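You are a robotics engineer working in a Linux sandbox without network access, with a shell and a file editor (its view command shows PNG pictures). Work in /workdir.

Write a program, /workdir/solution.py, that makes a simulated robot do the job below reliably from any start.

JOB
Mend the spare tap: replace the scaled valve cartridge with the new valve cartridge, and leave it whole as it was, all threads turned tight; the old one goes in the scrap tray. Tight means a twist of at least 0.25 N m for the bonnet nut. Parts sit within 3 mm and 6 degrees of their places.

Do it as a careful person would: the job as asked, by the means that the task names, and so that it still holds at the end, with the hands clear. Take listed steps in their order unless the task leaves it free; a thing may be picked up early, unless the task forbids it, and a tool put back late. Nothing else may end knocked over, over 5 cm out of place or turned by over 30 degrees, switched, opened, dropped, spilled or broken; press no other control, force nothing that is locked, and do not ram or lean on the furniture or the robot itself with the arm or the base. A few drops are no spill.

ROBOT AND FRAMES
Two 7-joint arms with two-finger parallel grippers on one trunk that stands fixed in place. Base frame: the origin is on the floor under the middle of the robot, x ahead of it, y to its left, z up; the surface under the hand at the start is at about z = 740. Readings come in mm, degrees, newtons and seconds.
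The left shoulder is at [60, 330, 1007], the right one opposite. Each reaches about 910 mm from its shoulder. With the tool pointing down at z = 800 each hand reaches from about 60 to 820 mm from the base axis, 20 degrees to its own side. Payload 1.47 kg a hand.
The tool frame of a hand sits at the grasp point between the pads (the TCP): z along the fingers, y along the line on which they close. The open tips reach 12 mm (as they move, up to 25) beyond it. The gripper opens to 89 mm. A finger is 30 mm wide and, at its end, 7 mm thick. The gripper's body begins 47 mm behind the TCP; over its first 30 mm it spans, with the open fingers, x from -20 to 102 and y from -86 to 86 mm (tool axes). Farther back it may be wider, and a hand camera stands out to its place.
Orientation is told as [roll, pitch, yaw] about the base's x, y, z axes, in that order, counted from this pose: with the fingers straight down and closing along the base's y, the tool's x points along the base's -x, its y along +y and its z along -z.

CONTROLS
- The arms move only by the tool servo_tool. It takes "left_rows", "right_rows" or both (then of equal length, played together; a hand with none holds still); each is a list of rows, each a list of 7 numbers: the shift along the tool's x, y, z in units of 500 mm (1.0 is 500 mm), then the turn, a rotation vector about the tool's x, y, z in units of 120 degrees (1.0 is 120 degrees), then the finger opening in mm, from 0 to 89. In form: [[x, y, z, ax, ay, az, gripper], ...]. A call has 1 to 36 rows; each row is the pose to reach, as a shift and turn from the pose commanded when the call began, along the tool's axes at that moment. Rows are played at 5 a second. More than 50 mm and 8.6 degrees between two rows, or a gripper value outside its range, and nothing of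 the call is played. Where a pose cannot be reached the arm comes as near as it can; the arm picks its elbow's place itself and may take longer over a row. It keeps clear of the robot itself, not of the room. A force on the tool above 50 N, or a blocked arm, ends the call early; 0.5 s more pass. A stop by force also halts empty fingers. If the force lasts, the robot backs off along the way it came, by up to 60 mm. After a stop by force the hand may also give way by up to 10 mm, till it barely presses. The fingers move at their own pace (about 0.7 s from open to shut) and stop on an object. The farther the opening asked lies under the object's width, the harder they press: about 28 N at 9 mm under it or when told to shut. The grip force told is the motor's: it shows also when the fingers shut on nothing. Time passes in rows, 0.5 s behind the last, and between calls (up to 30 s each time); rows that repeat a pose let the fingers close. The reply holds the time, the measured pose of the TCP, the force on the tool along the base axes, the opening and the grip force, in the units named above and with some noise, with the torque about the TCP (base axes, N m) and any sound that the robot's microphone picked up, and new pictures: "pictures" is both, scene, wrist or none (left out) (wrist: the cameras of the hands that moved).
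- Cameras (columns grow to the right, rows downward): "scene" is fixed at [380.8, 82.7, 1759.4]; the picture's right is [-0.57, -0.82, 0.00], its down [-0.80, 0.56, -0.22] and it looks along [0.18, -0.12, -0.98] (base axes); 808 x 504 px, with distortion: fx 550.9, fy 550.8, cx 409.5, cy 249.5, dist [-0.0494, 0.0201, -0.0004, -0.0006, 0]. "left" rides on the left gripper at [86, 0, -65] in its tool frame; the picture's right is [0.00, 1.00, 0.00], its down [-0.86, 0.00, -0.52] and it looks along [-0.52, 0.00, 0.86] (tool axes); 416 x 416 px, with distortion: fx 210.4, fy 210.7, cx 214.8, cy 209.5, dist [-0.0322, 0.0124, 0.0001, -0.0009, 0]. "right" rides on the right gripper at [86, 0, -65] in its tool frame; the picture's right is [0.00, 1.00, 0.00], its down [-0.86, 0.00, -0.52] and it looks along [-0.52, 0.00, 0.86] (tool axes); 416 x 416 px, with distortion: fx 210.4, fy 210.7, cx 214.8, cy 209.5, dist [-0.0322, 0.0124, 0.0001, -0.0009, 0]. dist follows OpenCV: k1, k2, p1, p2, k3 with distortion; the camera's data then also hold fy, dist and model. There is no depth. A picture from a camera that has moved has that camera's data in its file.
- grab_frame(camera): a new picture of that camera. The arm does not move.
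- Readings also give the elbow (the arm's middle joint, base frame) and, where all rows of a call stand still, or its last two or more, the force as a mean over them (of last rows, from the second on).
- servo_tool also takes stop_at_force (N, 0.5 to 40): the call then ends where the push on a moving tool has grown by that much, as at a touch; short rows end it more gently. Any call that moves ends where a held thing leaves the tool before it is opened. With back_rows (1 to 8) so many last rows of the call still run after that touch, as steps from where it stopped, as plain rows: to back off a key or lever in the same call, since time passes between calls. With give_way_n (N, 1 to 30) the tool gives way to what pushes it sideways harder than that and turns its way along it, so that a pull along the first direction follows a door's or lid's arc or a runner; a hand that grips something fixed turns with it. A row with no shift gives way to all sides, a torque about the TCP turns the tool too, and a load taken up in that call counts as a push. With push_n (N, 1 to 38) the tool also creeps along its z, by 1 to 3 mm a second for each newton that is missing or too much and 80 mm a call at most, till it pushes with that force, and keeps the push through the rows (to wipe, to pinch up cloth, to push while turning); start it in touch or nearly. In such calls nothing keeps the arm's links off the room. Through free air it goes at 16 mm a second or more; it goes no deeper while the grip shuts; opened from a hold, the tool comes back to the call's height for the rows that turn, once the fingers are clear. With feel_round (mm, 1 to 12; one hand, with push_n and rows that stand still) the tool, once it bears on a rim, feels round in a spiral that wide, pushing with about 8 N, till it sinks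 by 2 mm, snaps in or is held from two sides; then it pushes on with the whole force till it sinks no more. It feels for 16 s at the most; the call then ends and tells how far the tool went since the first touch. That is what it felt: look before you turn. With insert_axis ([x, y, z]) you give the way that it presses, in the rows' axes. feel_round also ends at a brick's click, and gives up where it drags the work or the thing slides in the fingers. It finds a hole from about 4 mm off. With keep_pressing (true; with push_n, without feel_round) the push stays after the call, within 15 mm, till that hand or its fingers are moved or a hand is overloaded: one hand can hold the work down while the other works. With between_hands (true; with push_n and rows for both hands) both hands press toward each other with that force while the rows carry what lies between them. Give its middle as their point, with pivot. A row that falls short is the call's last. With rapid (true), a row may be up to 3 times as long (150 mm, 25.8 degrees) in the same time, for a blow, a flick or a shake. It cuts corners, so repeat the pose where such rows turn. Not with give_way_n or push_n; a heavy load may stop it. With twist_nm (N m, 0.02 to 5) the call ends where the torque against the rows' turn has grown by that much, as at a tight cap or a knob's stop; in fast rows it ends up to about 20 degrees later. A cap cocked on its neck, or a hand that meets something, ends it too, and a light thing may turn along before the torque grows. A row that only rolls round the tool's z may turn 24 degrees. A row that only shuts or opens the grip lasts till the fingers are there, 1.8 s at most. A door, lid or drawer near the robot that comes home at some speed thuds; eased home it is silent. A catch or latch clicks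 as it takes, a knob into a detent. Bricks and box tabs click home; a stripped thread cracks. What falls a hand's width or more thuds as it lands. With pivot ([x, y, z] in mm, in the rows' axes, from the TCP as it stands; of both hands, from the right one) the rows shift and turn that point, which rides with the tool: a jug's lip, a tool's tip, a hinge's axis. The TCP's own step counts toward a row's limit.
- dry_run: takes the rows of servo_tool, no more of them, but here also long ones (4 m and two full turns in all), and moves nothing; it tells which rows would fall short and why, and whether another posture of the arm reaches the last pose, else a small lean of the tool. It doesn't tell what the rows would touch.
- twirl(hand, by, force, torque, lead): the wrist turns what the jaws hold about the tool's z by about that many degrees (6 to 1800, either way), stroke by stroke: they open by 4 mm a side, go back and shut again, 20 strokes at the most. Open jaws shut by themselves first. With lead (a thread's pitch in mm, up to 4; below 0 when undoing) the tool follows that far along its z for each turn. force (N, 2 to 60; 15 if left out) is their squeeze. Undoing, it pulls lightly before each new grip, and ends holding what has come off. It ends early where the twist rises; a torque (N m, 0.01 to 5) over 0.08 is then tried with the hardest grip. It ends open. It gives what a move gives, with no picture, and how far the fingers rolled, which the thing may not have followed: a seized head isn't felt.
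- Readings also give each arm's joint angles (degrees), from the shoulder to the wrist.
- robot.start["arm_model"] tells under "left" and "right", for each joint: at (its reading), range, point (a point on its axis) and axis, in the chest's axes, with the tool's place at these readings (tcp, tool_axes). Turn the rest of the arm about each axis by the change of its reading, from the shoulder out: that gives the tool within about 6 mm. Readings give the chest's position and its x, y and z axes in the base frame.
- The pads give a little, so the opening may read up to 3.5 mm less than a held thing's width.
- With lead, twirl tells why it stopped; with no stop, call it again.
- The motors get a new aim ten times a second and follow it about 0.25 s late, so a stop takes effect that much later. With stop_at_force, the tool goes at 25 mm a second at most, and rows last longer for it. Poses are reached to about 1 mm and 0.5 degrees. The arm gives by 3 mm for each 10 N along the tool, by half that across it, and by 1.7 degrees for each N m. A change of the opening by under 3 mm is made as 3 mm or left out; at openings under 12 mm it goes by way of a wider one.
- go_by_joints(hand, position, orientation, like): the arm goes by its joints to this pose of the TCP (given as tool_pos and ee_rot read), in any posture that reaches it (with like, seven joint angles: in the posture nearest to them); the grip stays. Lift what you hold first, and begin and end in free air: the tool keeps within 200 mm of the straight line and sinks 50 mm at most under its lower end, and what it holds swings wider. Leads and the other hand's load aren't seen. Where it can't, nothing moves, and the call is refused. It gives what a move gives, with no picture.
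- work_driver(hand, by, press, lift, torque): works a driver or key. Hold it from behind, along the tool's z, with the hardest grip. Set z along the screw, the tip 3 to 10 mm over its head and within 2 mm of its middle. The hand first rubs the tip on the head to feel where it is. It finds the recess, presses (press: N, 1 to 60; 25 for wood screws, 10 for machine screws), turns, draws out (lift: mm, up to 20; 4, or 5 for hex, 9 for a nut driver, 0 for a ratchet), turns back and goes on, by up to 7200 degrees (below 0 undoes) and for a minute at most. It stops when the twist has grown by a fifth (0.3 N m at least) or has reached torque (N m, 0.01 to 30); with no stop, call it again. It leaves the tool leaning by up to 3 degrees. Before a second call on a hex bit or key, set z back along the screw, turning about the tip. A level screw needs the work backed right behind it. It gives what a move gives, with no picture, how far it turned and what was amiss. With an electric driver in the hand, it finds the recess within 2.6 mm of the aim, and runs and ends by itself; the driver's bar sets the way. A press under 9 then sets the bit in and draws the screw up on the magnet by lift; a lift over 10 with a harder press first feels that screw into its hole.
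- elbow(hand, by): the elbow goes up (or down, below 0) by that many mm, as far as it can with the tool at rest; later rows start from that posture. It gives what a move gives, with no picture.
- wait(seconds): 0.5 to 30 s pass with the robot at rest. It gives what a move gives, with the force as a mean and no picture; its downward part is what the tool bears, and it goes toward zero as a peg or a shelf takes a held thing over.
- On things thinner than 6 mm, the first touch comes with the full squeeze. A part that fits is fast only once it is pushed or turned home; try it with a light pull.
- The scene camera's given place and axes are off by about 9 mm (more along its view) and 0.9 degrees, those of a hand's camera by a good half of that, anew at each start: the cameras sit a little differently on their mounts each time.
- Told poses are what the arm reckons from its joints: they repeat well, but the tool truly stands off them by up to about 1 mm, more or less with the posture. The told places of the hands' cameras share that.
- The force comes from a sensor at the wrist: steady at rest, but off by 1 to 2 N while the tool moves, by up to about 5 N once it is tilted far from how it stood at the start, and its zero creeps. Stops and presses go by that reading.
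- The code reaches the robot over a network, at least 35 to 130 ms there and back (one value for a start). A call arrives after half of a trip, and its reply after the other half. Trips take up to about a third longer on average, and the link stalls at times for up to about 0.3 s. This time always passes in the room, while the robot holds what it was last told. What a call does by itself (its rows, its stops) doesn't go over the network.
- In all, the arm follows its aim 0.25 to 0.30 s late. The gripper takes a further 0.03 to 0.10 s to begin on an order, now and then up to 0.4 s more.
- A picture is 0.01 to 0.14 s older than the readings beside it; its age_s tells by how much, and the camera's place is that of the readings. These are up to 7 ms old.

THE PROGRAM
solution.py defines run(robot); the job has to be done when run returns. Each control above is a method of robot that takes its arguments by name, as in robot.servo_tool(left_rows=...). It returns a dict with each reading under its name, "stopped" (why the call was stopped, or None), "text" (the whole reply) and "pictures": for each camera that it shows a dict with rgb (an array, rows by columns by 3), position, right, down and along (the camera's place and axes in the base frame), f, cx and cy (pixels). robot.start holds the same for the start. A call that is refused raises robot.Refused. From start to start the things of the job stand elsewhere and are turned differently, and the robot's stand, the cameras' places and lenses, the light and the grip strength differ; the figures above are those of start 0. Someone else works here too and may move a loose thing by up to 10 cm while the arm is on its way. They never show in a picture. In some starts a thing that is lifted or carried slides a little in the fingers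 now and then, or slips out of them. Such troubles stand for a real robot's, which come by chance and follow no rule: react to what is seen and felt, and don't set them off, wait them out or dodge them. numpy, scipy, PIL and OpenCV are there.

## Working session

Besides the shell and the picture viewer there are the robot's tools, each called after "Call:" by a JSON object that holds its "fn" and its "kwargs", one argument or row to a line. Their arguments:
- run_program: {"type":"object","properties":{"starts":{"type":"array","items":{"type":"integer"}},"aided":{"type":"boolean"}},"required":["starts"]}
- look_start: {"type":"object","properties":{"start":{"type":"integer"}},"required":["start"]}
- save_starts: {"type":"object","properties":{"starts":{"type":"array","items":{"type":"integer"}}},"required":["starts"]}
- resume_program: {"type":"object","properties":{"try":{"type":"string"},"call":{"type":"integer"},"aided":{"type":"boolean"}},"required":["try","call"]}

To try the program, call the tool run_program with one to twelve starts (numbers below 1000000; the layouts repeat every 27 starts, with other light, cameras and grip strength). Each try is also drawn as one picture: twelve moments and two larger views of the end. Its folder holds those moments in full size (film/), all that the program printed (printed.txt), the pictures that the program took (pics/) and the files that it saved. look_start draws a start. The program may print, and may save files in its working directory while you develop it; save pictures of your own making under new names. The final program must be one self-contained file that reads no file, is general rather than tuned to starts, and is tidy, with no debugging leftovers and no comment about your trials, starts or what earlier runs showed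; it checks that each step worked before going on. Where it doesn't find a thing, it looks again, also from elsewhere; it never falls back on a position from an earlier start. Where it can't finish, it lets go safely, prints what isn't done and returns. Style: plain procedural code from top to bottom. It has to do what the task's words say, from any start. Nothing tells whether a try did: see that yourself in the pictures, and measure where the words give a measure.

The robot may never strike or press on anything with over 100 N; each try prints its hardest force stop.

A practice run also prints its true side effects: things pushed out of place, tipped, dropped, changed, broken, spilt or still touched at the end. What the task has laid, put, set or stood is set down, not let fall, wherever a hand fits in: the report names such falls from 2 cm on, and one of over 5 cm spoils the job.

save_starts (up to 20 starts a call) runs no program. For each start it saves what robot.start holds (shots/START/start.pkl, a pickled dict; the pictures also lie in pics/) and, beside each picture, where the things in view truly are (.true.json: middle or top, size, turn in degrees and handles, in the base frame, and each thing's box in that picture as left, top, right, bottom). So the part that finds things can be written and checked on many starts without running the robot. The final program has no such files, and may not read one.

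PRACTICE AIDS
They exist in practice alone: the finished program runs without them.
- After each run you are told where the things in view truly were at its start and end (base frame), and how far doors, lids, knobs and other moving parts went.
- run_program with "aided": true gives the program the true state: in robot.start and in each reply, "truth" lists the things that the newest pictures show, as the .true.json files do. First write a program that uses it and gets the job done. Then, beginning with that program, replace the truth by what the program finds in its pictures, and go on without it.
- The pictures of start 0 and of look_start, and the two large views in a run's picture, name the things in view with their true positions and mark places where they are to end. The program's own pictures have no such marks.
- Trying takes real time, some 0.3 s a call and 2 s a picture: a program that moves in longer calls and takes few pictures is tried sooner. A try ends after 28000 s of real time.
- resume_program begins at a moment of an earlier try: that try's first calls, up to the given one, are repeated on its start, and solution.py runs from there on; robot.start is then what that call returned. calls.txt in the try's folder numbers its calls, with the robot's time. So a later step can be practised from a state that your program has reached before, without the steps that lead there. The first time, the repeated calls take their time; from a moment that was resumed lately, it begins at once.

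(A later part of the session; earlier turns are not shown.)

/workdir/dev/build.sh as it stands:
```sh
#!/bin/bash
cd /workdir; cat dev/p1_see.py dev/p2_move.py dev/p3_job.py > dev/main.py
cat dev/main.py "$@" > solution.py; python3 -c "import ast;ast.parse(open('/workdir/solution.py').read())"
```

```bash
cd /workdir; cat dev/p1_see.py
```

```text
"""Mend the spare tap: head off, nut off, old cartridge to scrap, new cartridge, nut and head on.

Lengths are in mm, angles in degrees, places in the base frame. A hand's pose is
(point, yaw, tilt); with a positive tilt the fingers lean toward the camera's side.
A thing's pose is (middle, frame); a part's frame has its z toward the part's top.
"""
import itertools

import cv2
import numpy as np
from scipy.spatial.transform import Rotation

TABLE = 740.0
UP = np.array([0.0, 0.0, 1.0])
CAMERA_PLACE = np.array([86.3, 0.0, -64.8])
CAMERA_AXES = np.array([[0, 1, 0], [-0.856, 0, -0.517], [-0.517, 0, 0.856]]).T

# The middle of the tap's plate, from the tap's axis: x runs toward the spout.
PLATE_MIDDLE = np.array([30.0, 5.0, 0.0])
# half: half of the length and width; top: height of the rim; floor: height of what bears things.
OBLONGS = {'plate': dict(half=np.array([85.0, 68]), top=TABLE + 12, floor=TABLE + 16),
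           'tray': dict(half=np.array([60.0, 75]), top=TABLE + 30, floor=TABLE + 4),
           'spares': dict(half=np.array([112.5, 135]), top=TABLE + 12, floor=TABLE + 4)}

# seat: height of the part's middle in the tap; hold: how far above its middle it is gripped;
# drums: (radius, from, to) along its axis; rings: (radius, height) of circles on its ends.
# engaged: how near to its seat it goes without force.
PARTS = {
    'head': dict(radius=25.5, length=58, seat=TABLE + 87, engaged=12, hold=10, opening=72,
                 drums=[(25.5, -29, 26)], rings=[(10.7, 29), (24, 29), (21, -29)]),
    'nut': dict(radius=20, length=29, seat=TABLE + 81.5, engaged=6, hold=11, opening=60,
                drums=[(19.7, -14.5, 14.5)], rings=[(4.6, 14.5), (16, -14.5)]),
    'old': dict(radius=12.5, length=56, seat=TABLE + 80, engaged=4, hold=21, opening=50,
                drums=[(12.3, -28, 11), (3.6, 18, 28)], rings=[]),
    'new': dict(radius=12.5, length=56, seat=TABLE + 80, engaged=4, hold=21, opening=50,
                drums=[(12.3, -28, 11), (3.6, 18, 28)], rings=[]),
}
# Colours as (log red/green, log blue/green).
COLOURS = {'head': (-0.4, 0.5), 'nut': (0.24, -0.96), 'old': (0.06, -0.21), 'new': (-0.57, 0.55),
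           'plate': (-0.25, 0.24), 'tray': (0.82, -0.04), 'spares': (-0.16, 0.06),
           'mat': (-0.36, -0.11), 'wood': (0.16, -0.28)}
LABELS = {'head': 'tap head', 'nut': 'bonnet nut', 'old': 'old cartridge', 'new': 'new cartridge',
          'plate': 'tap', 'tray': 'scrap tray'}
# The least score of a fit that counts as seeing the thing, and the score that no other part gets in its stead.
SEEN = {'head': 0.5, 'nut': 0.95, 'old': 0.65, 'new': 1.0, 'plate': 1.0, 'tray': 1.1, 'spares': 1.0, 'pads': 0.65}
SURE = 1.0

SHOULDERS = {'left': np.array([60.0, 330, 1007]), 'right': np.array([60.0, -330, 1007])}
HOMES = {'left': (np.array([550.0, 450, 1090]), -60), 'right': (np.array([550.0, -450, 1090]), 60)}
OTHER = {'left': 'right', 'right': 'left'}
BENCH = np.array([620.0, -80, TABLE])
HOVER = TABLE + 160
STAND_OFF = (-40, -115)
LIFT = 70        # a hand goes sideways only this high over where it grips or lets go
FINGER_TIP = 25
TIPPING = -30    # a grip with this tilt tips a part up by a quarter turn when the tilt goes to 60
SLACK = 15
PITCH = 1.5
TIGHT = 0.35

readings = {}    # the robot's latest readings
state = {}       # the robot, the grips, the cameras' places, the map of the bench
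things = {}      # name: (middle, frame) of the tap's plate, the trays and each part lying loose
held = {}        # hand: (name, offset and frame in the tool's frame, width)
mounted = set()  # the parts that are on the tap
fallen = set()   # the parts that have fallen and have not been set down since
missing = {}     # name: where it was last known to be


class Setback(Exception):
    """Something went wrong that another attempt may mend."""


class Failure(Exception):
    """The job can't be finished."""


# ---------------------------------------------------------------- geometry

def turned(axis, angle):
    return Rotation.from_rotvec(np.asarray(axis, float) * angle, degrees=True).as_matrix()


def tool_frame(yaw, tilt=0.0, roll=0.0):
    return Rotation.from_euler('xyz', [roll, tilt, yaw], degrees=True).as_matrix() @ np.diag([-1.0, 1, -1])


def toward(angle):
    return np.array([np.cos(np.radians(angle)), np.sin(np.radians(angle)), 0.0])


def bearing(vector):
    return np.degrees(np.arctan2(vector[1], vector[0]))


def at_height(point, z):
    return np.array([point[0], point[1], z], float)


def apart(a, b):
    return np.hypot(a[0] - b[0], a[1] - b[1])


def steps(span, step):
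    count = int(np.ceil(span / step - 1e-6))
    return np.arange(-count, count + 1) * step


def lattice(*ticks):
    return np.stack(np.meshgrid(*ticks, indexing='ij'), -1).astype(float)


# ---------------------------------------------------------------- pictures

def prepare(picture, place, axes, fixed=False):
    """A picture with its camera's pose, its colours and its edge tensors at two blurs."""
    logs = np.log(picture['rgb'].astype(np.float32) + 12)
    slopes = {}
    for blur in (0.7, 2.0):
        soft = cv2.GaussianBlur(logs, (0, 0), blur) * (blur + 0.7) / 8
        dx, dy = cv2.Sobel(soft, -1, 1, 0), cv2.Sobel(soft, -1, 0, 1)
        slopes[blur] = np.dstack([(dx * dx).sum(2), (dx * dy).sum(2), (dy * dy).sum(2)])
    logs = cv2.GaussianBlur(logs, (0, 0), 1.0)
    return dict(picture, place=np.asarray(place, float), axes=axes, fixed=fixed, logs=logs, slopes=slopes,
                tint=logs[..., [0, 2]] - logs[..., 1:2], likeness={}, unhidden=np.ones(logs.shape[:2], np.float32))


def project(view, points):
    local = ((points - view['place']) @ view['axes']).astype(np.float32)
    depth = np.maximum(local[..., 2], 1)
    x, y = local[..., 0] / depth, local[..., 1] / depth
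    k1, k2, p1, p2, k3 = map(float, view.get('dist', np.zeros(5)))
    r2 = np.minimum(x * x + y * y, 3)
    bend = 1 + r2 * (k1 + r2 * (k2 + r2 * k3))
    column = (x * bend + 2 * p1 * x * y + p2 * (r2 + 2 * x * x)) * view['f'] + view['cx']
    row = (y * bend + p1 * (r2 + 2 * y * y) + 2 * p2 * x * y) * view.get('fy', view['f']) + view['cy']
    return np.stack([column, row], -1).astype(np.float32)


def sample(image, pixels):
    return cv2.remap(image, pixels.astype(np.float32), None, cv2.INTER_LINEAR)


def likeness(view, name):
    """How near each pixel is to a thing's colour, from 0 to 1."""
    if name not in view['likeness']:
        gap = np.linalg.norm(view['tint'] - np.float32(COLOURS[name]), axis=2)
        view['likeness'][name] = np.clip(1.2 - gap / (0.5 if name in ('head', 'nut', 'new') else 0.3), 0, 1)
    return view['likeness'][name]


def arc(radius, z, start, end):
    angles = np.linspace(start, end, 3 + int(abs(end - start) * np.sqrt(radius)))
    return np.stack([radius * np.cos(angles), radius * np.sin(angles), np.full_like(angles, z)], 1)


def oblong(middle, half):
    corners = np.array([[1, 1, 0], [-1, 1, 0], [-1, -1, 0], [1, -1, 0], [1, 1, 0]]) * [*half, 0] + middle
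    return [np.linspace(a, b, 3 + int(np.linalg.norm(b - a) / 8)) for a, b in zip(corners, corners[1:])]


def outline(name, eye):
    """A thing's edges as seen from eye, in its own frame: those that bound its colour, and others."""
    if name in OBLONGS:
        label = oblong([30, -47.5, 0], [31.5, 8.5]) if name == 'plate' else []
        return oblong(np.zeros(3), OBLONGS[name]['half']), label
    if name == 'pads':
        return [], [line for y in (-44.5, 44.5) for line in (np.linspace([-15, y, 9], [-15, y, -15], 12),
                                                             np.linspace([-13, y, 11], [11, y, 11], 12))]
    part, facing = PARTS[name], np.arctan2(eye[1], eye[0])
    border, marks = [], []
    for radius, low, high in part['drums']:
        lines = border if name != 'head' and not border else marks
        half = np.arccos(min(1.0, radius / max(np.hypot(eye[0], eye[1]), 1e-6)))
        for z, seen in ((low, eye[2] < low), (high, eye[2] > high)):
            if seen:
                lines.append(arc(radius, z, facing + half, facing + 2 * np.pi - half))
            if half > 0 and (radius > 5 or z > low):
                (marks if seen else lines).append(arc(radius, z, facing - half, facing + half))
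        if half > 0:
            for side in (facing - half, facing + half):
                lines.append(np.linspace(arc(radius, low, side, side)[0], arc(radius, high, side, side)[0],
                                         2 + int((high - low) / 4)))
    for radius, z in part['rings']:
        if eye[2] / z > 1.5:
            (border if name == 'head' and radius < 12 else marks).append(arc(radius, z, 0, 2 * np.pi))
    if name == 'nut' and np.hypot(eye[0], eye[1]) < -0.45 * eye[2]:
        marks.append(arc(4.6, 12, 0, 2 * np.pi))
    return border, marks


def shown_mean(values, weight):
    """The mean over the points that show, scaled down if they are few."""
    return (values * weight).sum(1) / np.maximum(weight.sum(1), 0.6 * weight.shape[1])


def rate(view, name, middles, frame, blur):
    """How well a thing at each of these places suits the picture's edges and colours, from 0 to 2."""
    anchor = middles.mean(0)
    border, marks = outline(name, frame.T @ (view['place'] - anchor))
    starts, ends = (np.concatenate([line[cut] for line in border + marks]) @ frame.T
                    for cut in (np.s_[:-1], np.s_[1:]))
    along = project(view, anchor + ends) - project(view, anchor + starts)
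    tx, ty = (along / (np.linalg.norm(along, axis=1, keepdims=True) + 1e-6)).T
    pixels = project(view, middles[:, None] + (starts + ends) / 2)
    xx, xy, yy = np.moveaxis(sample(view['slopes'][blur], pixels), 2, 0)
    across = np.abs(xx * ty * ty - 2 * xy * tx * ty + yy * tx * tx)
    edge = np.maximum(np.sqrt(across) - np.sqrt(np.abs(xx + yy - across)), 0)
    weight = sample(view['unhidden'], pixels) if name in OBLONGS else np.ones_like(edge)
    score = shown_mean(edge / (edge + 0.06), weight)
    count = sum(len(line) - 1 for line in border)
    if count:
        rim, normal = pixels[:, :count], np.stack([-ty, tx], 1)[:count]
        outward = np.sign(((rim[0] - rim[0].mean(0)) * normal).sum(1, keepdims=True)) * normal
        outward *= (3.5 if name in PARTS else 8) * view['f'] / np.linalg.norm(view['place'] - anchor)
        like = likeness(view, name)
        score += shown_mean(sample(like, rim - outward) - sample(like, rim + outward), weight[:, :count])
    if name == 'new':
        stem = project(view, middles[:, None] + np.outer([19, 22, 25], frame[:, 2]))
        score += 0.25 * sample(likeness(view, 'nut'), stem).mean(1)
    return score


def fit(views, name, middle, frame, spans, turn=0.0, about=UP, axes=np.eye(3)):
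    """The best (score, middle, frame) within spans along axes and within turn round about."""
    step = 2.5 * np.linalg.norm(views[0]['place'] - middle) / views[0]['f']
    swing = np.degrees(step / (22 if name in PARTS else 75))
    for blur in (2.0, 2.0, 0.7, 0.7, 0.7):
        middles = middle + lattice(*(steps(span, step) for span in spans)).reshape(-1, 3) @ axes.T
        frames = [turned(about, angle) @ frame for angle in steps(turn, swing)]
        scores = np.mean([[rate(view, name, middles, each, blur) for each in frames] for view in views], 0)
        which, where = np.unravel_index(scores.argmax(), scores.shape)
        middle, frame = middles[where], frames[which]
        spans, turn = np.minimum(spans, step), min(turn, swing)
        step, swing = step / 2, swing / 2
    return float(scores.max()), middle, frame


def peaks(values, points, count, gap):
    """The points of the highest values, at least gap apart."""
    values, found = values.copy(), []
    while len(found) < count and values.max() > 0:
        found.append(points[np.unravel_index(values.argmax(), values.shape)])
        values[np.linalg.norm(points - found[-1], axis=-1) < gap] = 0
    return found


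def patches(view, name, around, span, count):
    """Where a thing's colour shows within span of around, if its middle is at that height."""
    size = PARTS[name]['radius'] / 2 if name in PARTS else 40
    points = lattice(steps(span, 4), steps(span, 4), [0])[:, :, 0] + around
    like = sample(likeness(view, name), project(view, points + UP * (29 if name == 'head' else 0)))
    like = cv2.GaussianBlur(like, (0, 0), size / 4) - cv2.GaussianBlur(like, (0, 0), size * 0.6)
    return peaks(like - 0.03, points, count, size * 3)
```

```bash
cd /workdir; dev/build.sh; cmp solution.py dev/main.py && echo same; wc -l solution.py; grep -n "truth\|open(\|pickle\|hook\|imwrite" solution.py
```

```text
same
1270 solution.py
```

Call:
{"fn": "run_program", "kwargs": {
  "starts": [300,301,302,303,304,305,306,307,308,309,310,311]
}}

```text
start 300: the program ran to its end; ended at 570 s after 317 calls; force stops 0; side effects: none; picture: runs/042_start300/film.png
truly, at the start (base frame, mm): spare tap middle [612.0, -83.0, 845.0], turned -82.0 degrees; new valve cartridge middle [681.0, -379.0, 772.0], turned 96.0 degrees; tap head middle [601.0, -54.0, 827.0], turned -82.0 degrees; scrap top [840.0, 88.0, 744.0], turned -87.0 degrees
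truly, at the end (base frame, mm): spare tap middle [612.0, -83.0, 845.0], turned -82.0 degrees; bonnet nut middle [601.0, -54.0, 822.0], turned -77.0 degrees; tap head middle [601.0, -54.0, 827.0], turned -86.0 degrees; scaled valve cartridge middle [837.0, 83.0, 772.0], turned -67.0 degrees; scrap top [840.0, 88.0, 744.0], turned -87.0 degrees; spares tray middle [714.0, -405.0, 746.0], turned -84.0 degrees; red tea towel middle [736.0, 326.0, 762.0], its own corners [[776.0, 308.0, 741.0], [831.0, 239.0, 784.0], [676.0, 301.0, 741.0], [737.0, 443.0, 741.0]], 21% lying open
Done: find the tap, the scrap tray and the new cartridge.
Done: pull the tap head off.
Done: unscrew the bonnet nut.
Done: pull the old cartridge out.
Done: put the old cartridge in the scrap tray.
Done: put the new cartridge in.
Done: screw the bonnet nut on tight.
Setback: the tap head is not where it was.
Done: press the tap head on.

start 301: the program ran to its end; ended at 505 s after 289 calls; force stops 0; side effects: none; picture: runs/042_start301/film.png
truly, at the start (base frame, mm): spare tap middle [615.0, -29.0, 845.0], turned -75.0 degrees; new valve cartridge middle [594.0, -271.0, 772.0], turned 77.0 degrees; tap head middle [601.0, -2.0, 827.0], turned -75.0 degrees; scrap top [689.0, 193.0, 744.0], turned -114.0 degrees; spares tray middle [616.0, -307.0, 746.0], turned -103.0 degrees
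truly, at the end (base frame, mm): spare tap middle [615.0, -29.0, 845.0], turned -74.0 degrees; bonnet nut middle [600.0, -2.0, 822.0], turned -72.0 degrees; tap head middle [600.0, -2.0, 827.0], turned -74.0 degrees; scaled valve cartridge middle [684.0, 191.0, 772.0], turned -147.0 degrees; scrap top [689.0, 193.0, 744.0], turned -114.0 degrees; red tea towel middle [636.0, 426.0, 762.0], its own corners [[676.0, 408.0, 741.0], [731.0, 338.0, 784.0], [576.0, 401.0, 741.0], [636.0, 543.0, 741.0]], 21% lying open; spares tray middle [615.0, -307.0, 746.0], turned -103.0 degrees; scrap tray middle [689.0, 193.0, 755.0], turned -114.0 degrees
Done: find the tap, the scrap tray and the new cartridge.
Done: pull the tap head off.
Done: unscrew the bonnet nut.
Done: pull the old cartridge out.
Done: put the old cartridge in the scrap tray.
Done: put the new cartridge in.
Done: screw the bonnet nut on tight.
Done: press the tap head on.

start 302: the program ran to its end; ended at 510 s after 291 calls; force stops 0; side effects: none; picture: runs/042_start302/film.png
truly, at the start (base frame, mm): spare tap middle [575.0, -98.0, 845.0], turned -48.0 degrees; new valve cartridge middle [700.0, -325.0, 772.0], turned 90.0 degrees; tap head middle [550.0, -80.0, 827.0], turned -48.0 degrees; scrap top [765.0, 140.0, 744.0], turned -76.0 degrees
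truly, at the end (base frame, mm): spare tap middle [575.0, -97.0, 845.0], turned -48.0 degrees; tap head middle [550.0, -79.0, 827.0], turned -47.0 degrees; scaled valve cartridge middle [764.0, 138.0, 772.0], turned -10.0 degrees; scrap top [765.0, 140.0, 744.0], turned -76.0 degrees; red tea towel middle [736.0, 376.0, 762.0], its own corners [[776.0, 358.0, 741.0], [831.0, 289.0, 784.0], [676.0, 351.0, 741.0], [736.0, 493.0, 741.0]], 21% lying open; spares tray middle [730.0, -355.0, 746.0], turned -90.0 degrees
Done: find the tap, the scrap tray and the new cartridge.
Done: pull the tap head off.
Done: unscrew the bonnet nut.
Done: pull the old cartridge out.
Done: put the old cartridge in the scrap tray.
Done: put the new cartridge in.
Done: screw the bonnet nut on tight.
Done: press the tap head on.

start 303: the program ran to its end; ended at 565 s after 303 calls; force stops 0; side effects: none; picture: runs/042_start303/film.png
truly, at the start (base frame, mm): spare tap middle [706.0, -120.0, 845.0], turned -82.0 degrees; new valve cartridge middle [679.0, -362.0, 772.0], turned 91.0 degrees; tap head middle [695.0, -91.0, 827.0], turned -82.0 degrees; scrap top [710.0, 94.0, 744.0], turned -79.0 degrees
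truly, at the end (base frame, mm): spare tap middle [704.0, -119.0, 845.0], turned -80.0 degrees; bonnet nut middle [692.0, -91.0, 822.0], turned -78.0 degrees; tap head middle [692.0, -91.0, 827.0], turned -73.0 degrees; scaled valve cartridge middle [707.0, 87.0, 772.0], turned 160.0 degrees; scrap top [710.0, 94.0, 744.0], turned -79.0 degrees; spares tray middle [709.0, -392.0, 746.0], turned -89.0 degrees; red tea towel middle [736.0, 326.0, 762.0], its own corners [[776.0, 308.0, 741.0], [831.0, 239.0, 784.0], [676.0, 301.0, 741.0], [737.0, 443.0, 741.0]], 21% lying open
Done: find the tap, the scrap tray and the new cartridge.
Done: pull the tap head off.
Done: unscrew the bonnet nut.
Done: pull the old cartridge out.
Done: put the old cartridge in the scrap tray.
Done: put the new cartridge in.
Done: screw the bonnet nut on tight.
Done: press the tap head on.

start 304: the program ran to its end; ended at 609 s after 335 calls; force stops 0; side effects: none; picture: runs/042_start304/film.png
truly, at the start (base frame, mm): spare tap middle [560.0, -165.0, 845.0], turned -91.0 degrees; new valve cartridge middle [635.0, -423.0, 772.0], turned 95.0 degrees; tap head middle [554.0, -135.0, 827.0], turned -91.0 degrees; scrap top [770.0, 69.0, 744.0], turned -83.0 degrees; spares tray middle [667.0, -451.0, 746.0], turned -85.0 degrees
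truly, at the end (base frame, mm): spare tap middle [560.0, -165.0, 845.0], turned -91.0 degrees; tap head middle [553.0, -135.0, 827.0], turned -89.0 degrees; scaled valve cartridge middle [767.0, 72.0, 772.0], turned -24.0 degrees; scrap top [770.0, 69.0, 744.0], turned -83.0 degrees; spares tray middle [667.0, -451.0, 746.0], turned -85.0 degrees; red tea towel middle [686.0, 275.0, 762.0], its own corners [[727.0, 257.0, 741.0], [781.0, 188.0, 784.0], [626.0, 251.0, 741.0], [687.0, 392.0, 741.0]], 21% lying open
Done: find the tap, the scrap tray and the new cartridge.
Done: pull the tap head off.
Done: unscrew the bonnet nut.
Done: pull the old cartridge out.
Done: put the old cartridge in the scrap tray.
Setback: the new cartridge does not go into its place.
Done: put the new cartridge in.
Done: screw the bonnet nut on tight.
Done: press the tap head on.

start 305: the program ran to its end; ended at 550 s after 324 calls; force stops 0; side effects: none; picture: runs/042_start305/film.png
truly, at the start (base frame, mm): spare tap middle [644.0, -148.0, 845.0], turned -106.0 degrees; new valve cartridge middle [697.0, -380.0, 772.0], turned 84.0 degrees; tap head middle [646.0, -118.0, 827.0], turned -106.0 degrees; scrap top [729.0, 77.0, 744.0], turned -114.0 degrees
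truly, at the end (base frame, mm): spare tap middle [644.0, -148.0, 845.0], turned -106.0 degrees; bonnet nut middle [646.0, -118.0, 822.0], turned -73.0 degrees; tap head middle [646.0, -118.0, 827.0], turned -100.0 degrees; scaled valve cartridge middle [706.0, 84.0, 772.0], turned -166.0 degrees; scrap top [729.0, 77.0, 744.0], turned -114.0 degrees; spares tray middle [723.0, -413.0, 746.0], turned -96.0 degrees; red tea towel middle [736.0, 326.0, 762.0], its own corners [[776.0, 308.0, 741.0], [831.0, 239.0, 784.0], [676.0, 301.0, 741.0], [737.0, 443.0, 741.0]], 21% lying open
Done: find the tap, the scrap tray and the new cartridge.
Done: pull the tap head off.
Done: unscrew the bonnet nut.
Done: pull the old cartridge out.
Done: put the old cartridge in the scrap tray.
Done: put the new cartridge in.
Setback: the bonnet nut slipped out of the fingers.
Done: screw the bonnet nut on tight.
Done: press the tap head on.

start 306: the program ran to its end; ended at 573 s after 303 calls; force stops 0; side effects: none; picture: runs/042_start306/film.png
truly, at the start (base frame, mm): spare tap middle [600.0, -39.0, 845.0], turned -140.0 degrees; new valve cartridge middle [629.0, -310.0, 772.0], turned 81.0 degrees; tap head middle [619.0, -15.0, 827.0], turned -140.0 degrees; scrap top [665.0, 151.0, 744.0], turned -87.0 degrees; spares tray middle [654.0, -344.0, 746.0], turned -99.0 degrees; scrap tray middle [665.0, 151.0, 755.0], turned -87.0 degrees
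truly, at the end (base frame, mm): spare tap middle [600.0, -39.0, 845.0], turned -140.0 degrees; new valve cartridge middle [619.0, -15.0, 820.0], turned 80.0 degrees; bonnet nut middle [619.0, -15.0, 822.0], turned -107.0 degrees; tap head middle [619.0, -15.0, 827.0], turned -138.0 degrees; scaled valve cartridge middle [665.0, 150.0, 772.0], turned 165.0 degrees; scrap top [665.0, 151.0, 744.0], turned -87.0 degrees; red tea towel middle [686.0, 376.0, 762.0], its own corners [[726.0, 358.0, 741.0], [781.0, 289.0, 784.0], [626.0, 351.0, 741.0], [686.0, 493.0, 741.0]], 21% lying open; spares tray middle [653.0, -344.0, 746.0], turned -99.0 degrees
Done: find the tap, the scrap tray and the new cartridge.
Done: pull the tap head off.
Done: unscrew the bonnet nut.
Done: pull the old cartridge out.
Done: put the old cartridge in the scrap tray.
Done: put the new cartridge in.
Setback: the bonnet nut is not where it was.
Done: screw the bonnet nut on tight.
Done: press the tap head on.

start 307: the program ran to its end; ended at 470 s after 281 calls; force stops 0; side effects: none; picture: runs/042_start307/film.png
truly, at the start (base frame, mm): spare tap middle [685.0, -178.0, 845.0], turned -114.0 degrees; new valve cartridge middle [643.0, -401.0, 772.0], turned 84.0 degrees; tap head middle [691.0, -148.0, 827.0], turned -114.0 degrees; scrap top [614.0, 85.0, 744.0], turned -111.0 degrees; spares tray middle [669.0, -434.0, 746.0], turned -96.0 degrees; scrap tray middle [614.0, 85.0, 755.0], turned -111.0 degrees
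truly, at the end (base frame, mm): spare tap middle [685.0, -178.0, 845.0], turned -114.0 degrees; new valve cartridge middle [691.0, -148.0, 820.0], turned 80.0 degrees; tap head middle [691.0, -148.0, 827.0], turned -114.0 degrees; scaled valve cartridge middle [608.0, 84.0, 772.0], turned -142.0 degrees; scrap top [614.0, 85.0, 744.0], turned -111.0 degrees; spares tray middle [669.0, -434.0, 746.0], turned -96.0 degrees; red tea towel middle [686.0, 276.0, 762.0], its own corners [[726.0, 258.0, 741.0], [781.0, 189.0, 784.0], [626.0, 251.0, 741.0], [687.0, 393.0, 741.0]], 21% lying open
Done: find the tap, the scrap tray and the new cartridge.
Done: pull the tap head off.
Done: unscrew the bonnet nut.
Done: pull the old cartridge out.
Done: put the old cartridge in the scrap tray.
Done: put the new cartridge in.
Done: screw the bonnet nut on tight.
Done: press the tap head on.

start 308: the program ran to its end; ended at 508 s after 295 calls; force stops 0; side effects: none; picture: runs/042_start308/film.png
truly, at the start (base frame, mm): spare tap middle [679.0, 31.0, 845.0], turned -109.0 degrees; new valve cartridge middle [727.0, -220.0, 772.0], turned 105.0 degrees; tap head middle [683.0, 61.0, 827.0], turned -109.0 degrees; scrap top [819.0, 284.0, 744.0], turned -88.0 degrees
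truly, at the end (base frame, mm): spare tap middle [679.0, 31.0, 845.0], turned -109.0 degrees; new valve cartridge middle [683.0, 61.0, 820.0], turned 105.0 degrees; bonnet nut middle [683.0, 62.0, 822.0], turned -94.0 degrees; tap head middle [683.0, 62.0, 827.0], turned -108.0 degrees; scaled valve cartridge middle [812.0, 280.0, 772.0], turned -55.0 degrees; scrap top [819.0, 284.0, 744.0], turned -88.0 degrees; red tea towel middle [786.0, 476.0, 762.0], its own corners [[826.0, 458.0, 741.0], [881.0, 389.0, 784.0], [726.0, 451.0, 741.0], [786.0, 593.0, 741.0]], 21% lying open
Done: find the tap, the scrap tray and the new cartridge.
Done: pull the tap head off.
Done: unscrew the bonnet nut.
Done: pull the old cartridge out.
Done: put the old cartridge in the scrap tray.
Done: put the new cartridge in.
Done: screw the bonnet nut on tight.
Done: press the tap head on.

start 309: the program ran to its end; ended at 521 s after 299 calls; force stops 0; side effects: none; picture: runs/042_start309/film.png
truly, at the start (base frame, mm): spare tap middle [647.0, -99.0, 845.0], turned -78.0 degrees; new valve cartridge middle [642.0, -350.0, 772.0], turned 87.0 degrees; tap head middle [635.0, -71.0, 827.0], turned -78.0 degrees; scrap top [694.0, 136.0, 744.0], turned -106.0 degrees; spares tray middle [671.0, -381.0, 746.0], turned -93.0 degrees
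truly, at the end (base frame, mm): spare tap middle [647.0, -99.0, 845.0], turned -78.0 degrees; bonnet nut middle [635.0, -71.0, 822.0], turned -74.0 degrees; tap head middle [635.0, -71.0, 827.0], turned -77.0 degrees; scaled valve cartridge middle [698.0, 136.0, 772.0], turned 163.0 degrees; scrap top [694.0, 136.0, 744.0], turned -106.0 degrees; spares tray middle [670.0, -381.0, 746.0], turned -93.0 degrees; red tea towel middle [686.0, 326.0, 762.0], its own corners [[726.0, 308.0, 741.0], [781.0, 239.0, 784.0], [626.0, 301.0, 741.0], [687.0, 443.0, 741.0]], 21% lying open
Done: find the tap, the scrap tray and the new cartridge.
Done: pull the tap head off.
Done: unscrew the bonnet nut.
Done: pull the old cartridge out.
Done: put the old cartridge in the scrap tray.
Done: put the new cartridge in.
Done: screw the bonnet nut on tight.
Done: press the tap head on.

start 310: the program ran to its end; ended at 579 s after 319 calls; force stops 0; side effects: none; picture: runs/042_start310/film.png
truly, at the start (base frame, mm): spare tap middle [602.0, -75.0, 845.0], turned -95.0 degrees; new valve cartridge middle [677.0, -303.0, 772.0], turned 89.0 degrees; tap head middle [598.0, -44.0, 827.0], turned -95.0 degrees; scrap top [676.0, 165.0, 744.0], turned -65.0 degrees; scrap tray middle [676.0, 165.0, 755.0], turned -65.0 degrees
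truly, at the end (base frame, mm): spare tap middle [602.0, -75.0, 845.0], turned -95.0 degrees; new valve cartridge middle [598.0, -44.0, 820.0], turned 89.0 degrees; bonnet nut middle [598.0, -44.0, 822.0], turned -91.0 degrees; tap head middle [598.0, -44.0, 827.0], turned -95.0 degrees; scaled valve cartridge middle [675.0, 160.0, 772.0], turned 135.0 degrees; scrap top [676.0, 165.0, 744.0], turned -65.0 degrees; red tea towel middle [736.0, 375.0, 762.0], its own corners [[777.0, 357.0, 741.0], [831.0, 288.0, 784.0], [676.0, 351.0, 741.0], [737.0, 492.0, 741.0]], 21% lying open; spares tray middle [706.0, -334.0, 746.0], turned -91.0 degrees
Done: find the tap, the scrap tray and the new cartridge.
Done: pull the tap head off.
Done: unscrew the bonnet nut.
Done: pull the old cartridge out.
Done: put the old cartridge in the scrap tray.
Done: put the new cartridge in.
Done: screw the bonnet nut on tight.
Setback: the tap head is not where it was.
Done: press the tap head on.

start 311: the program ran to its end; ended at 531 s after 307 calls; force stops 0; side effects: none; picture: runs/042_start311/film.png
truly, at the start (base frame, mm): spare tap middle [672.0, -69.0, 845.0], turned -62.0 degrees; new valve cartridge middle [748.0, -316.0, 772.0], turned 83.0 degrees; tap head middle [653.0, -45.0, 827.0], turned -62.0 degrees; scrap top [773.0, 142.0, 744.0], turned -67.0 degrees; scrap tray middle [773.0, 142.0, 755.0], turned -67.0 degrees
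truly, at the end (base frame, mm): spare tap middle [672.0, -69.0, 845.0], turned -62.0 degrees; tap head middle [653.0, -45.0, 827.0], turned -62.0 degrees; scaled valve cartridge middle [770.0, 141.0, 772.0], turned -25.0 degrees; scrap top [773.0, 142.0, 744.0], turned -67.0 degrees; red tea towel middle [786.0, 376.0, 762.0], its own corners [[826.0, 358.0, 741.0], [881.0, 289.0, 784.0], [726.0, 351.0, 741.0], [786.0, 493.0, 741.0]], 21% lying open; spares tray middle [775.0, -349.0, 746.0], turned -97.0 degrees
Done: find the tap, the scrap tray and the new cartridge.
Done: pull the tap head off.
Done: unscrew the bonnet nut.
Done: pull the old cartridge out.
Done: put the old cartridge in the scrap tray.
Done: put the new cartridge in.
Done: screw the bonnet nut on tight.
Done: press the tap head on.
```

View /workdir/runs/042_start304/film.png

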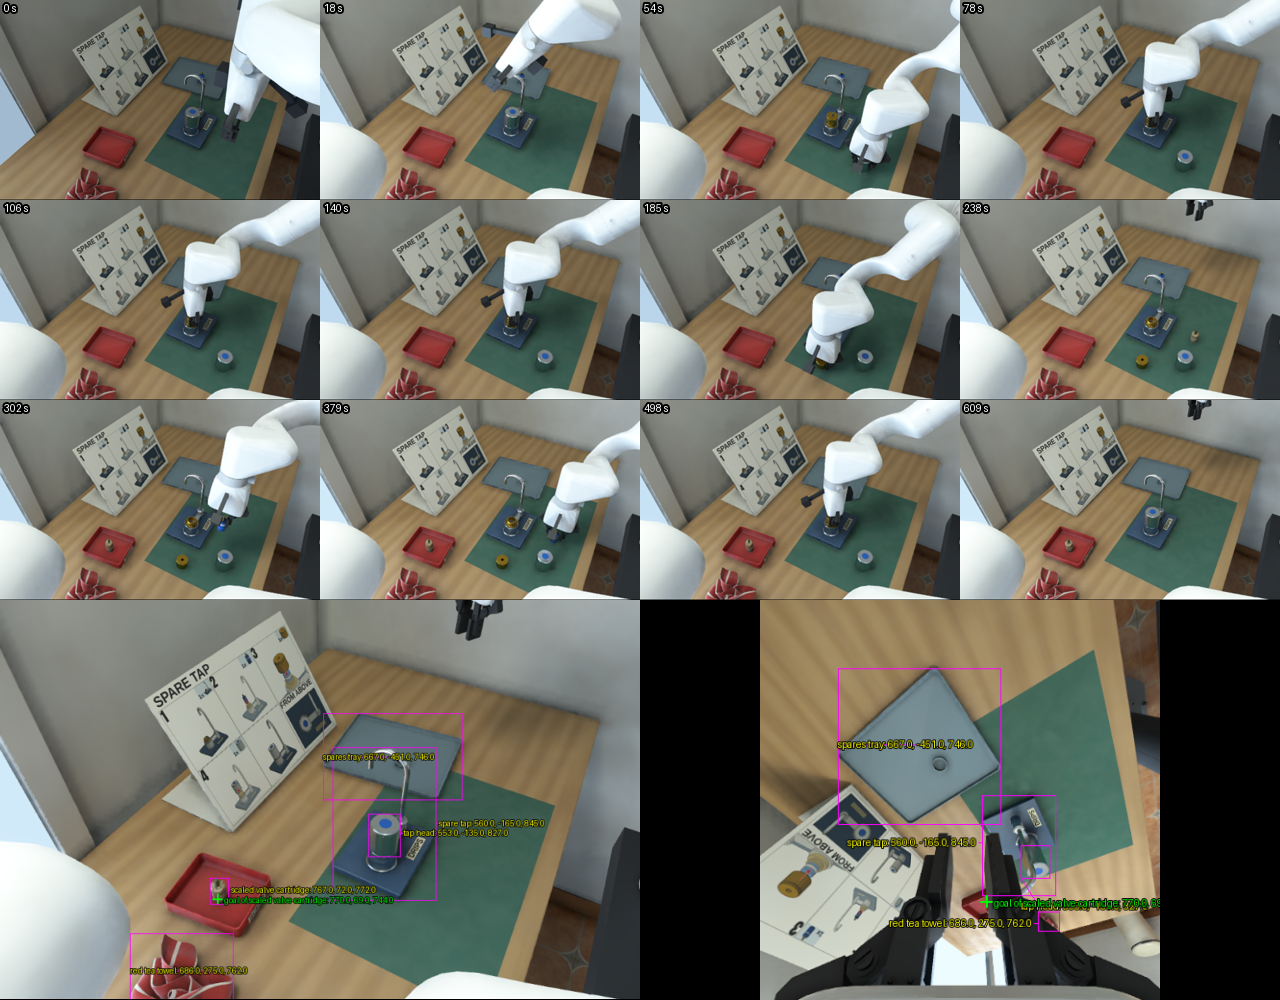

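```bash
cd /workdir; ls runs/042_start304 runs/042_start304/pics | head -80; cat dev/seg.sh; sed -n 150,235p runs/042_start304/calls.txt | cut -c1-260
```

```text
runs/042_start304:
calls.txt
film
film.png
pics
printed.txt
solution.py

runs/042_start304/pics:
000_left.json
000_left.png
000_right.json
000_right.png
000_scene.json
000_scene.png
005_scene.json
005_scene.png
006_left.json
006_left.png
007_right.json
007_right.png
008_scene.json
008_scene.png
012_right.json
012_right.png
014_right.json
014_right.png
018_right.json
018_right.png
020_right.json
020_right.png
042_right.json
042_right.png
046_right.json
046_right.png
048_right.json
048_right.png
136_right.json
136_right.png
139_right.json
139_right.png
141_right.json
141_right.png
166_right.json
166_right.png
174_left.json
174_left.png
178_left.json
178_left.png
183_left.json
183_left.png
190_left.json
190_left.png
197_right.json
197_right.png
200_right.json
200_right.png
206_right.json
206_right.png
208_right.json
208_right.png
231_right.json
231_right.png
233_right.json
233_right.png
237_right.json
237_right.png
241_right.json
241_right.png
243_right.json
243_right.png
266_right.json
266_right.png
271_right.json
271_right.png
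275_right.json
275_right.png
277_right.json
277_right.png
343_right.json
#!/bin/bash
# usage: seg.sh run fromcall tocall [width] : condensed log
awk -v a=$2 -v b=$3 '/^#[0-9]/{n=substr($1,2)+0} n>=a&&n<=b' /workdir/runs/$1/log.txt | grep -v "travel/move\|set_opening\|take_home\|STUDY pic[0-9]* n1 " | sed -e 's/stopped in row \([0-9]*\) ([a-z]* hand): the force on the tool changed by as much as was asked.*/STOP/' -e 's/; the commanded pose.*//' -e 's/|M[^|]*//' -e 's/bring_within_reach/bwr/' -e 's/ truth tilt/ tt/' | cut -c1-${4:-150}
150 255.8 s servo_tool
151 257.0 s servo_tool
152 259.5 s servo_tool
153 262.5 s servo_tool
154 262.6 s grab_frame
155 263.6 s servo_tool
156 270.4 s servo_tool
157 271.6 s servo_tool
158 272.7 s servo_tool
159 273.9 s servo_tool
160 274.0 s grab_frame
161 278.8 s servo_tool
162 280.0 s servo_tool
163 280.9 s go_by_joints
164 285.7 s servo_tool
165 287.9 s servo_tool
166 288.0 s grab_frame
167 288.8 s servo_tool
168 295.3 s servo_tool
169 295.3 s grab_frame
170 296.6 s servo_tool
171 297.8 s servo_tool
172 299.5 s servo_tool
173 301.9 s servo_tool
174 302.0 s grab_frame
175 303.6 s servo_tool
176 303.6 s grab_frame
177 304.7 s servo_tool
178 305.5 s servo_tool
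179 306.3 s servo_tool
180 307.1 s servo_tool
181 308.0 s servo_tool
182 312.0 s servo_tool
183 313.1 s servo_tool
184 317.9 s servo_tool
185 319.1 s servo_tool
186 336.4 s servo_tool
187 337.6 s servo_tool
188 354.8 s servo_tool
189 356.0 s servo_tool
190 357.4 s servo_tool
191 359.7 s servo_tool
192 366.5 s servo_tool
193 367.6 s servo_tool
194 368.6 s servo_tool
195 369.8 s servo_tool
196 369.9 s grab_frame
197 371.6 s servo_tool
198 371.6 s grab_frame
199 372.5 s servo_tool
200 379.1 s servo_tool
201 379.2 s grab_frame
202 380.5 s servo_tool
203 381.7 s servo_tool
204 383.1 s servo_tool
205 383.1 s grab_frame
206 384.7 s servo_tool
207 384.8 s grab_frame
208 385.8 s servo_tool
209 386.7 s servo_tool
210 387.5 s servo_tool
211 388.3 s servo_tool
212 389.2 s servo_tool
213 393.2 s servo_tool
214 396.2 s servo_tool
215 397.3 s servo_tool
216 398.4 s servo_tool
217 399.5 s servo_tool
218 400.7 s servo_tool
219 402.9 s servo_tool
220 404.1 s servo_tool
221 405.1 s servo_tool
222 406.2 s servo_tool
223 407.2 s servo_tool
224 408.2 s servo_tool
225 409.5 s servo_tool
226 411.0 s servo_tool
227 412.3 s servo_tool
228 414.5 s servo_tool
229 414.6 s grab_frame
230 416.3 s servo_tool
231 417.1 s servo_tool
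232 423.8 s servo_tool
233 423.8 s grab_frame
234 424.9 s servo_tool
235 426.1 s servo_tool
```

```bash
cd /workdir; cat dev/mont.py | head -30; P=runs/042_start304/pics; python3 dev/mont.py view/m304.png 1.2 3 $P/197_right.png $P/200_right.png $P/208_right.png $P/231_right.png $P/237_right.png $P/243_right.png; cat $P/208_right.json; cat $P/243_right.json; cat dev/hooks.py
```

```text
import sys,cv2,numpy as np,pickle
# usage: mont.py out scale cols file[:x0,y0,x1,y1] ...
out,sc,cols=sys.argv[1],float(sys.argv[2]),int(sys.argv[3])
ims=[]
for a in sys.argv[4:]:
    f,*c=a.split(':')
    im=pickle.load(open(f,'rb'))['pic']['rgb'][...,::-1] if f.endswith('.pkl') else cv2.imread(f)
    if c:
        x0,y0,x1,y1=map(int,c[0].split(',')); im=im[y0:y1,x0:x1]
    im=cv2.resize(np.ascontiguousarray(im),None,fx=sc,fy=sc,interpolation=cv2.INTER_CUBIC if sc>1 else cv2.INTER_AREA)
    cv2.putText(im,'/'.join(f.split('/')[-3:]).replace('pics/','').replace('runs/','')[-34:],(3,14),0,0.45,(0,255,255),1)
    ims.append(im)
H=max(i.shape[0] for i in ims);W=max(i.shape[1] for i in ims)
ims=[cv2.copyMakeBorder(i,0,H-i.shape[0],0,W-i.shape[1],0) for i in ims]
while len(ims)%cols: ims.append(np.zeros_like(ims[0]))
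cv2.imwrite(out,np.vstack([np.hstack(ims[i:i+cols]) for i in range(0,len(ims),cols)]))
{"position": [559.0, -45.9, 993.5], "right": [1.0, -0.0065, 0.0002], "down": [-0.0058, -0.8538, 0.5206], "along": [-0.0032, -0.5206, -0.8538], "f": 210.4, "cx": 214.8, "cy": 209.5, "fy": 210.7, "dist": [-0.0322, 0.0124, 0.0001, -0.0009, 0], "model": "radial", "age_s": 0.043}{"position": [559.8, -47.0, 994.4], "right": [0.9999, -0.0129, -0.0008], "down": [-0.0107, -0.8557, 0.5173], "along": [-0.0074, -0.5173, -0.8558], "f": 210.4, "cx": 214.8, "cy": 209.5, "fy": 210.7, "dist": [-0.0322, 0.0124, 0.0001, -0.0009, 0], "model": "radial", "age_s": 0.017}

# ================= development hooks
import pickle as _pk, time as _time, sys as _sys
np.set_printoptions(suppress=True, precision=1, linewidth=200)
_N = {'call': 0, 'pic': 0, 'truth': {}}
_NAMES = {'head': 'tap head', 'nut': 'bonnet nut', 'old': 'scaled valve cartridge', 'new': 'new valve cartridge', 'plate': 'spare tap', 'tray': 'scrap tray', 'spares': 'spares tray'}
import builtins as _b
_LOG = open('log.txt', 'w', buffering=1)
def _log(*a): _b.print(*a, file=_LOG)
def print(*a):
    _log(*a)
    if not a[0].startswith('Done'): _b.print('[#%d]' % _N['call'], *a)
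_SKIP = ("left_", "right_", "left joints allow", "right joints allow", 'clock', 'chest', 'stops so far')
def _stack():
    f, o = _sys._getframe(2), []
    while f:
        n = f.f_code.co_name
        if f.f_globals is globals() and n[0] not in '_<' and n not in ('run', 'persist', 'play', 'call', 'look'): o.append(n)
        f = f.f_back
    return '/'.join(o[:3][::-1])
_call0 = call
def _call(control, **a):
    r = _call0(control, **a); _N['call'] += 1
    if control == 'grab_frame':
        _N['truth'] = {t['name']: t for t in r.get('truth') or []}
        return r
    h = a.get('hand') or ('left' if 'left_rows' in a else 'right')
    x = ' | '.join(l for l in r['text'].split('\n') if not l.startswith(_SKIP))[:260]
    j = ' J' + ' '.join('%d' % v for v in r[h + '_joint angles']) if control != 'servo_tool' or 'travel' in _stack() else ''
    _log('#%d t%.0f %s %s' % (_N['call'], r['clock'], h[0], _stack()), *r[h + '_tool_pos'], '|', *r[h + '_ee_rot'], '|F', *r[h + '_contact_force'], '|M', *r[h + '_moment'], '|w', r[h + '_width'], r[h + '_grasp_force'], j, x)
    return r
call = _call
_look0 = look
def _look(camera):
    v = _look0(camera); _N['pic'] += 1; v['n'] = _N['pic']; v['truth'] = _N['truth']
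    tag = _stack().replace('/', '-')
    keep = {k: v[k] for k in v if k not in ('logs', 'slopes', 'tint', 'likeness', 'truth', 'unhidden')}
    _pk.dump({'pic': keep, 'truth': _N['truth'], 'r': {k: x for k, x in readings.items() if k not in ('pictures', 'truth')}, 'things': dict(things), 'held': dict(held), 'axis': state['axis'], 'camera': camera, 'mounted': set(mounted)}, open('%03d_%s_%s.pkl' % (v['n'], camera, tag), 'wb'))
    return v
look = _look
_fit0 = fit
def _fit(views, name, *a, **k):
    s, m, F = _fit0(views, name, *a, **k); T = views[-1]['truth']; o = ''
    if 'search' in _stack() or 'study' in _stack(): return s, m, F
    t = T.get(_NAMES.get(name))
    if t and name == 'plate':
        A = at_height(t['centre'], 0) + turned(UP, t['yaw']) @ [-30.3, -6.3, 0]
        o = 'axis err %s yaw err %.1f' % ((m + F @ state['axis'] - A)[:2], bearing(F[:, 0]) - t['yaw'])
    elif t: o = 'err %s truth tilt %s yaw %s' % (m - t['centre'], t['tilt'], t['yaw'])
    _log('   FIT pic%d %s %s %.2f' % (views[-1]['n'], _stack(), name, s), m, 'up %.1f head %.0f' % (F[2, 2], bearing(F[:, 2] if name in PARTS else F[:, 0])), o)
    return s, m, F
fit = _fit
_study0 = study
def _study(views, name, *a):
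    s, m, F = _study0(views, name, *a); t = views[-1]['truth'].get(_NAMES[name])
    if F is not None: _log('   STUDY pic%d n%d %s %.2f' % (views[-1]['n'], len(views), name, s), m, 'up %.1f head %.0f' % (F[2, 2], bearing(F[:, 2])), 'err %s truth tilt %s yaw %s' % (m - t['centre'], t['tilt'], t['yaw']) if t else '')
    return s, m, F
study = _study
```

View /workdir/view/m304.png

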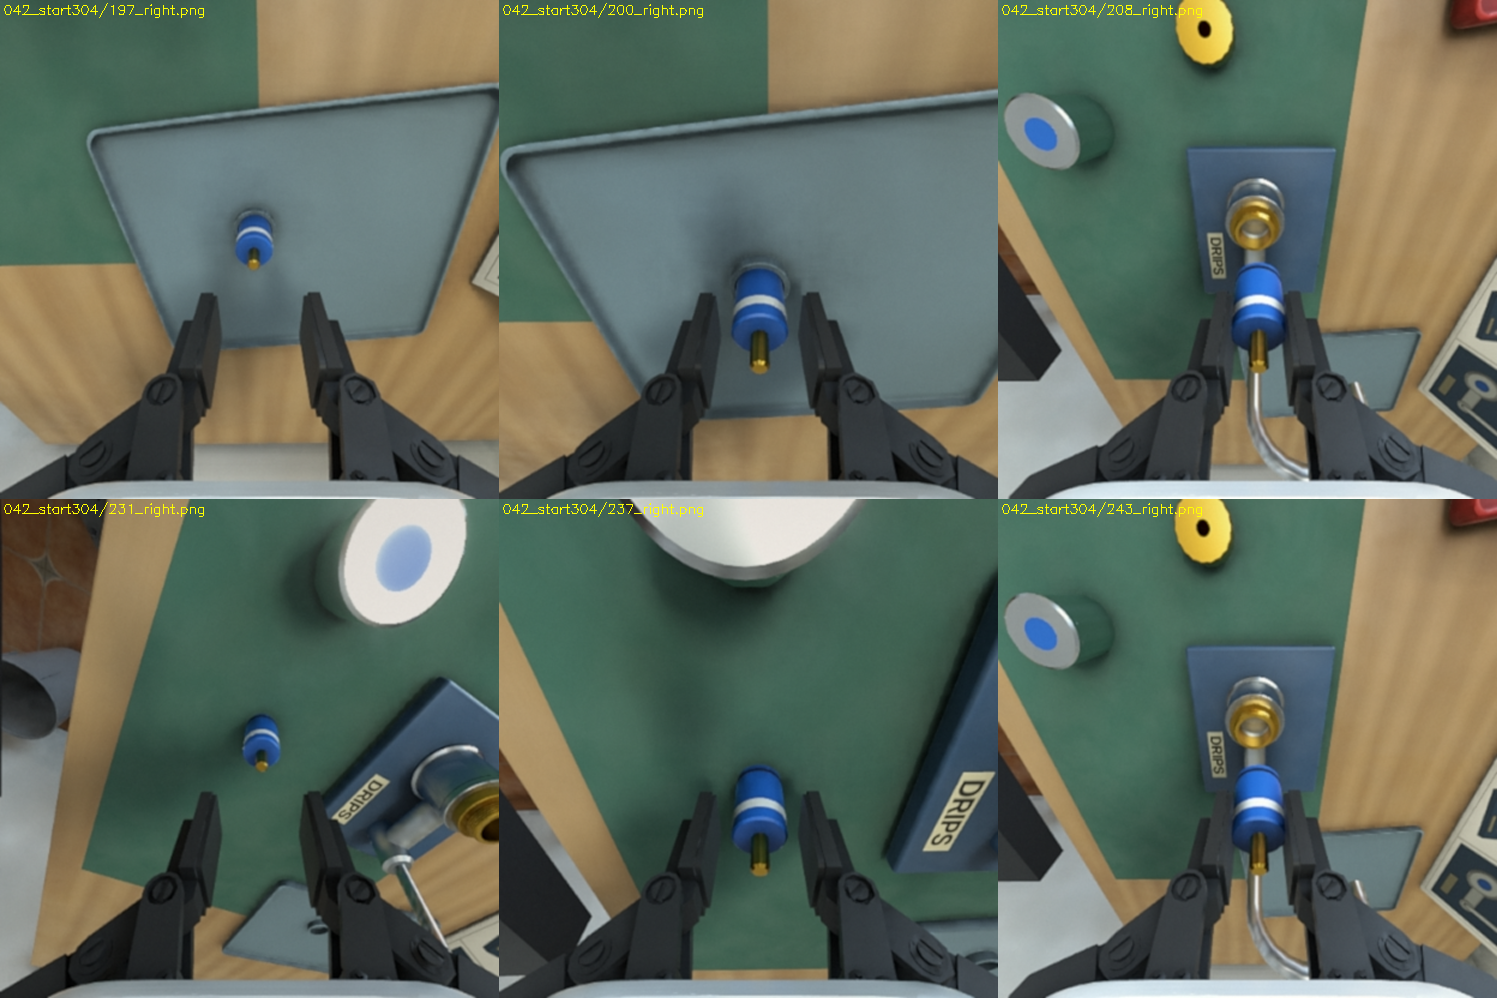

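```bash
cd /workdir; cp solution.py dev/final_v1.py; dev/build.sh dev/hooks.py; wc -l solution.py
```

```text
1329 solution.py
```

Call:
{"fn": "run_program", "kwargs": {
  "starts": [304],
  "aided": true
}}

```text
start 304: the program ran to its end; ended at 541 s after 309 calls; force stops 0; side effects: none; picture: runs/043_start304/film.png
truly, at the start (base frame, mm): spare tap middle [560.0, -165.0, 845.0], turned -91.0 degrees; new valve cartridge middle [635.0, -423.0, 772.0], turned 95.0 degrees; tap head middle [554.0, -135.0, 827.0], turned -91.0 degrees; scrap top [770.0, 69.0, 744.0], turned -83.0 degrees; spares tray middle [667.0, -451.0, 746.0], turned -85.0 degrees
truly, at the end (base frame, mm): spare tap middle [559.0, -165.0, 845.0], turned -91.0 degrees; tap head middle [553.0, -135.0, 827.0], turned -90.0 degrees; scaled valve cartridge middle [768.0, 71.0, 772.0], turned -26.0 degrees; scrap top [770.0, 69.0, 744.0], turned -83.0 degrees; spares tray middle [667.0, -451.0, 746.0], turned -85.0 degrees; red tea towel middle [686.0, 275.0, 762.0], its own corners [[727.0, 257.0, 741.0], [781.0, 188.0, 784.0], [626.0, 251.0, 741.0], [687.0, 392.0, 741.0]], 21% lying open
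```

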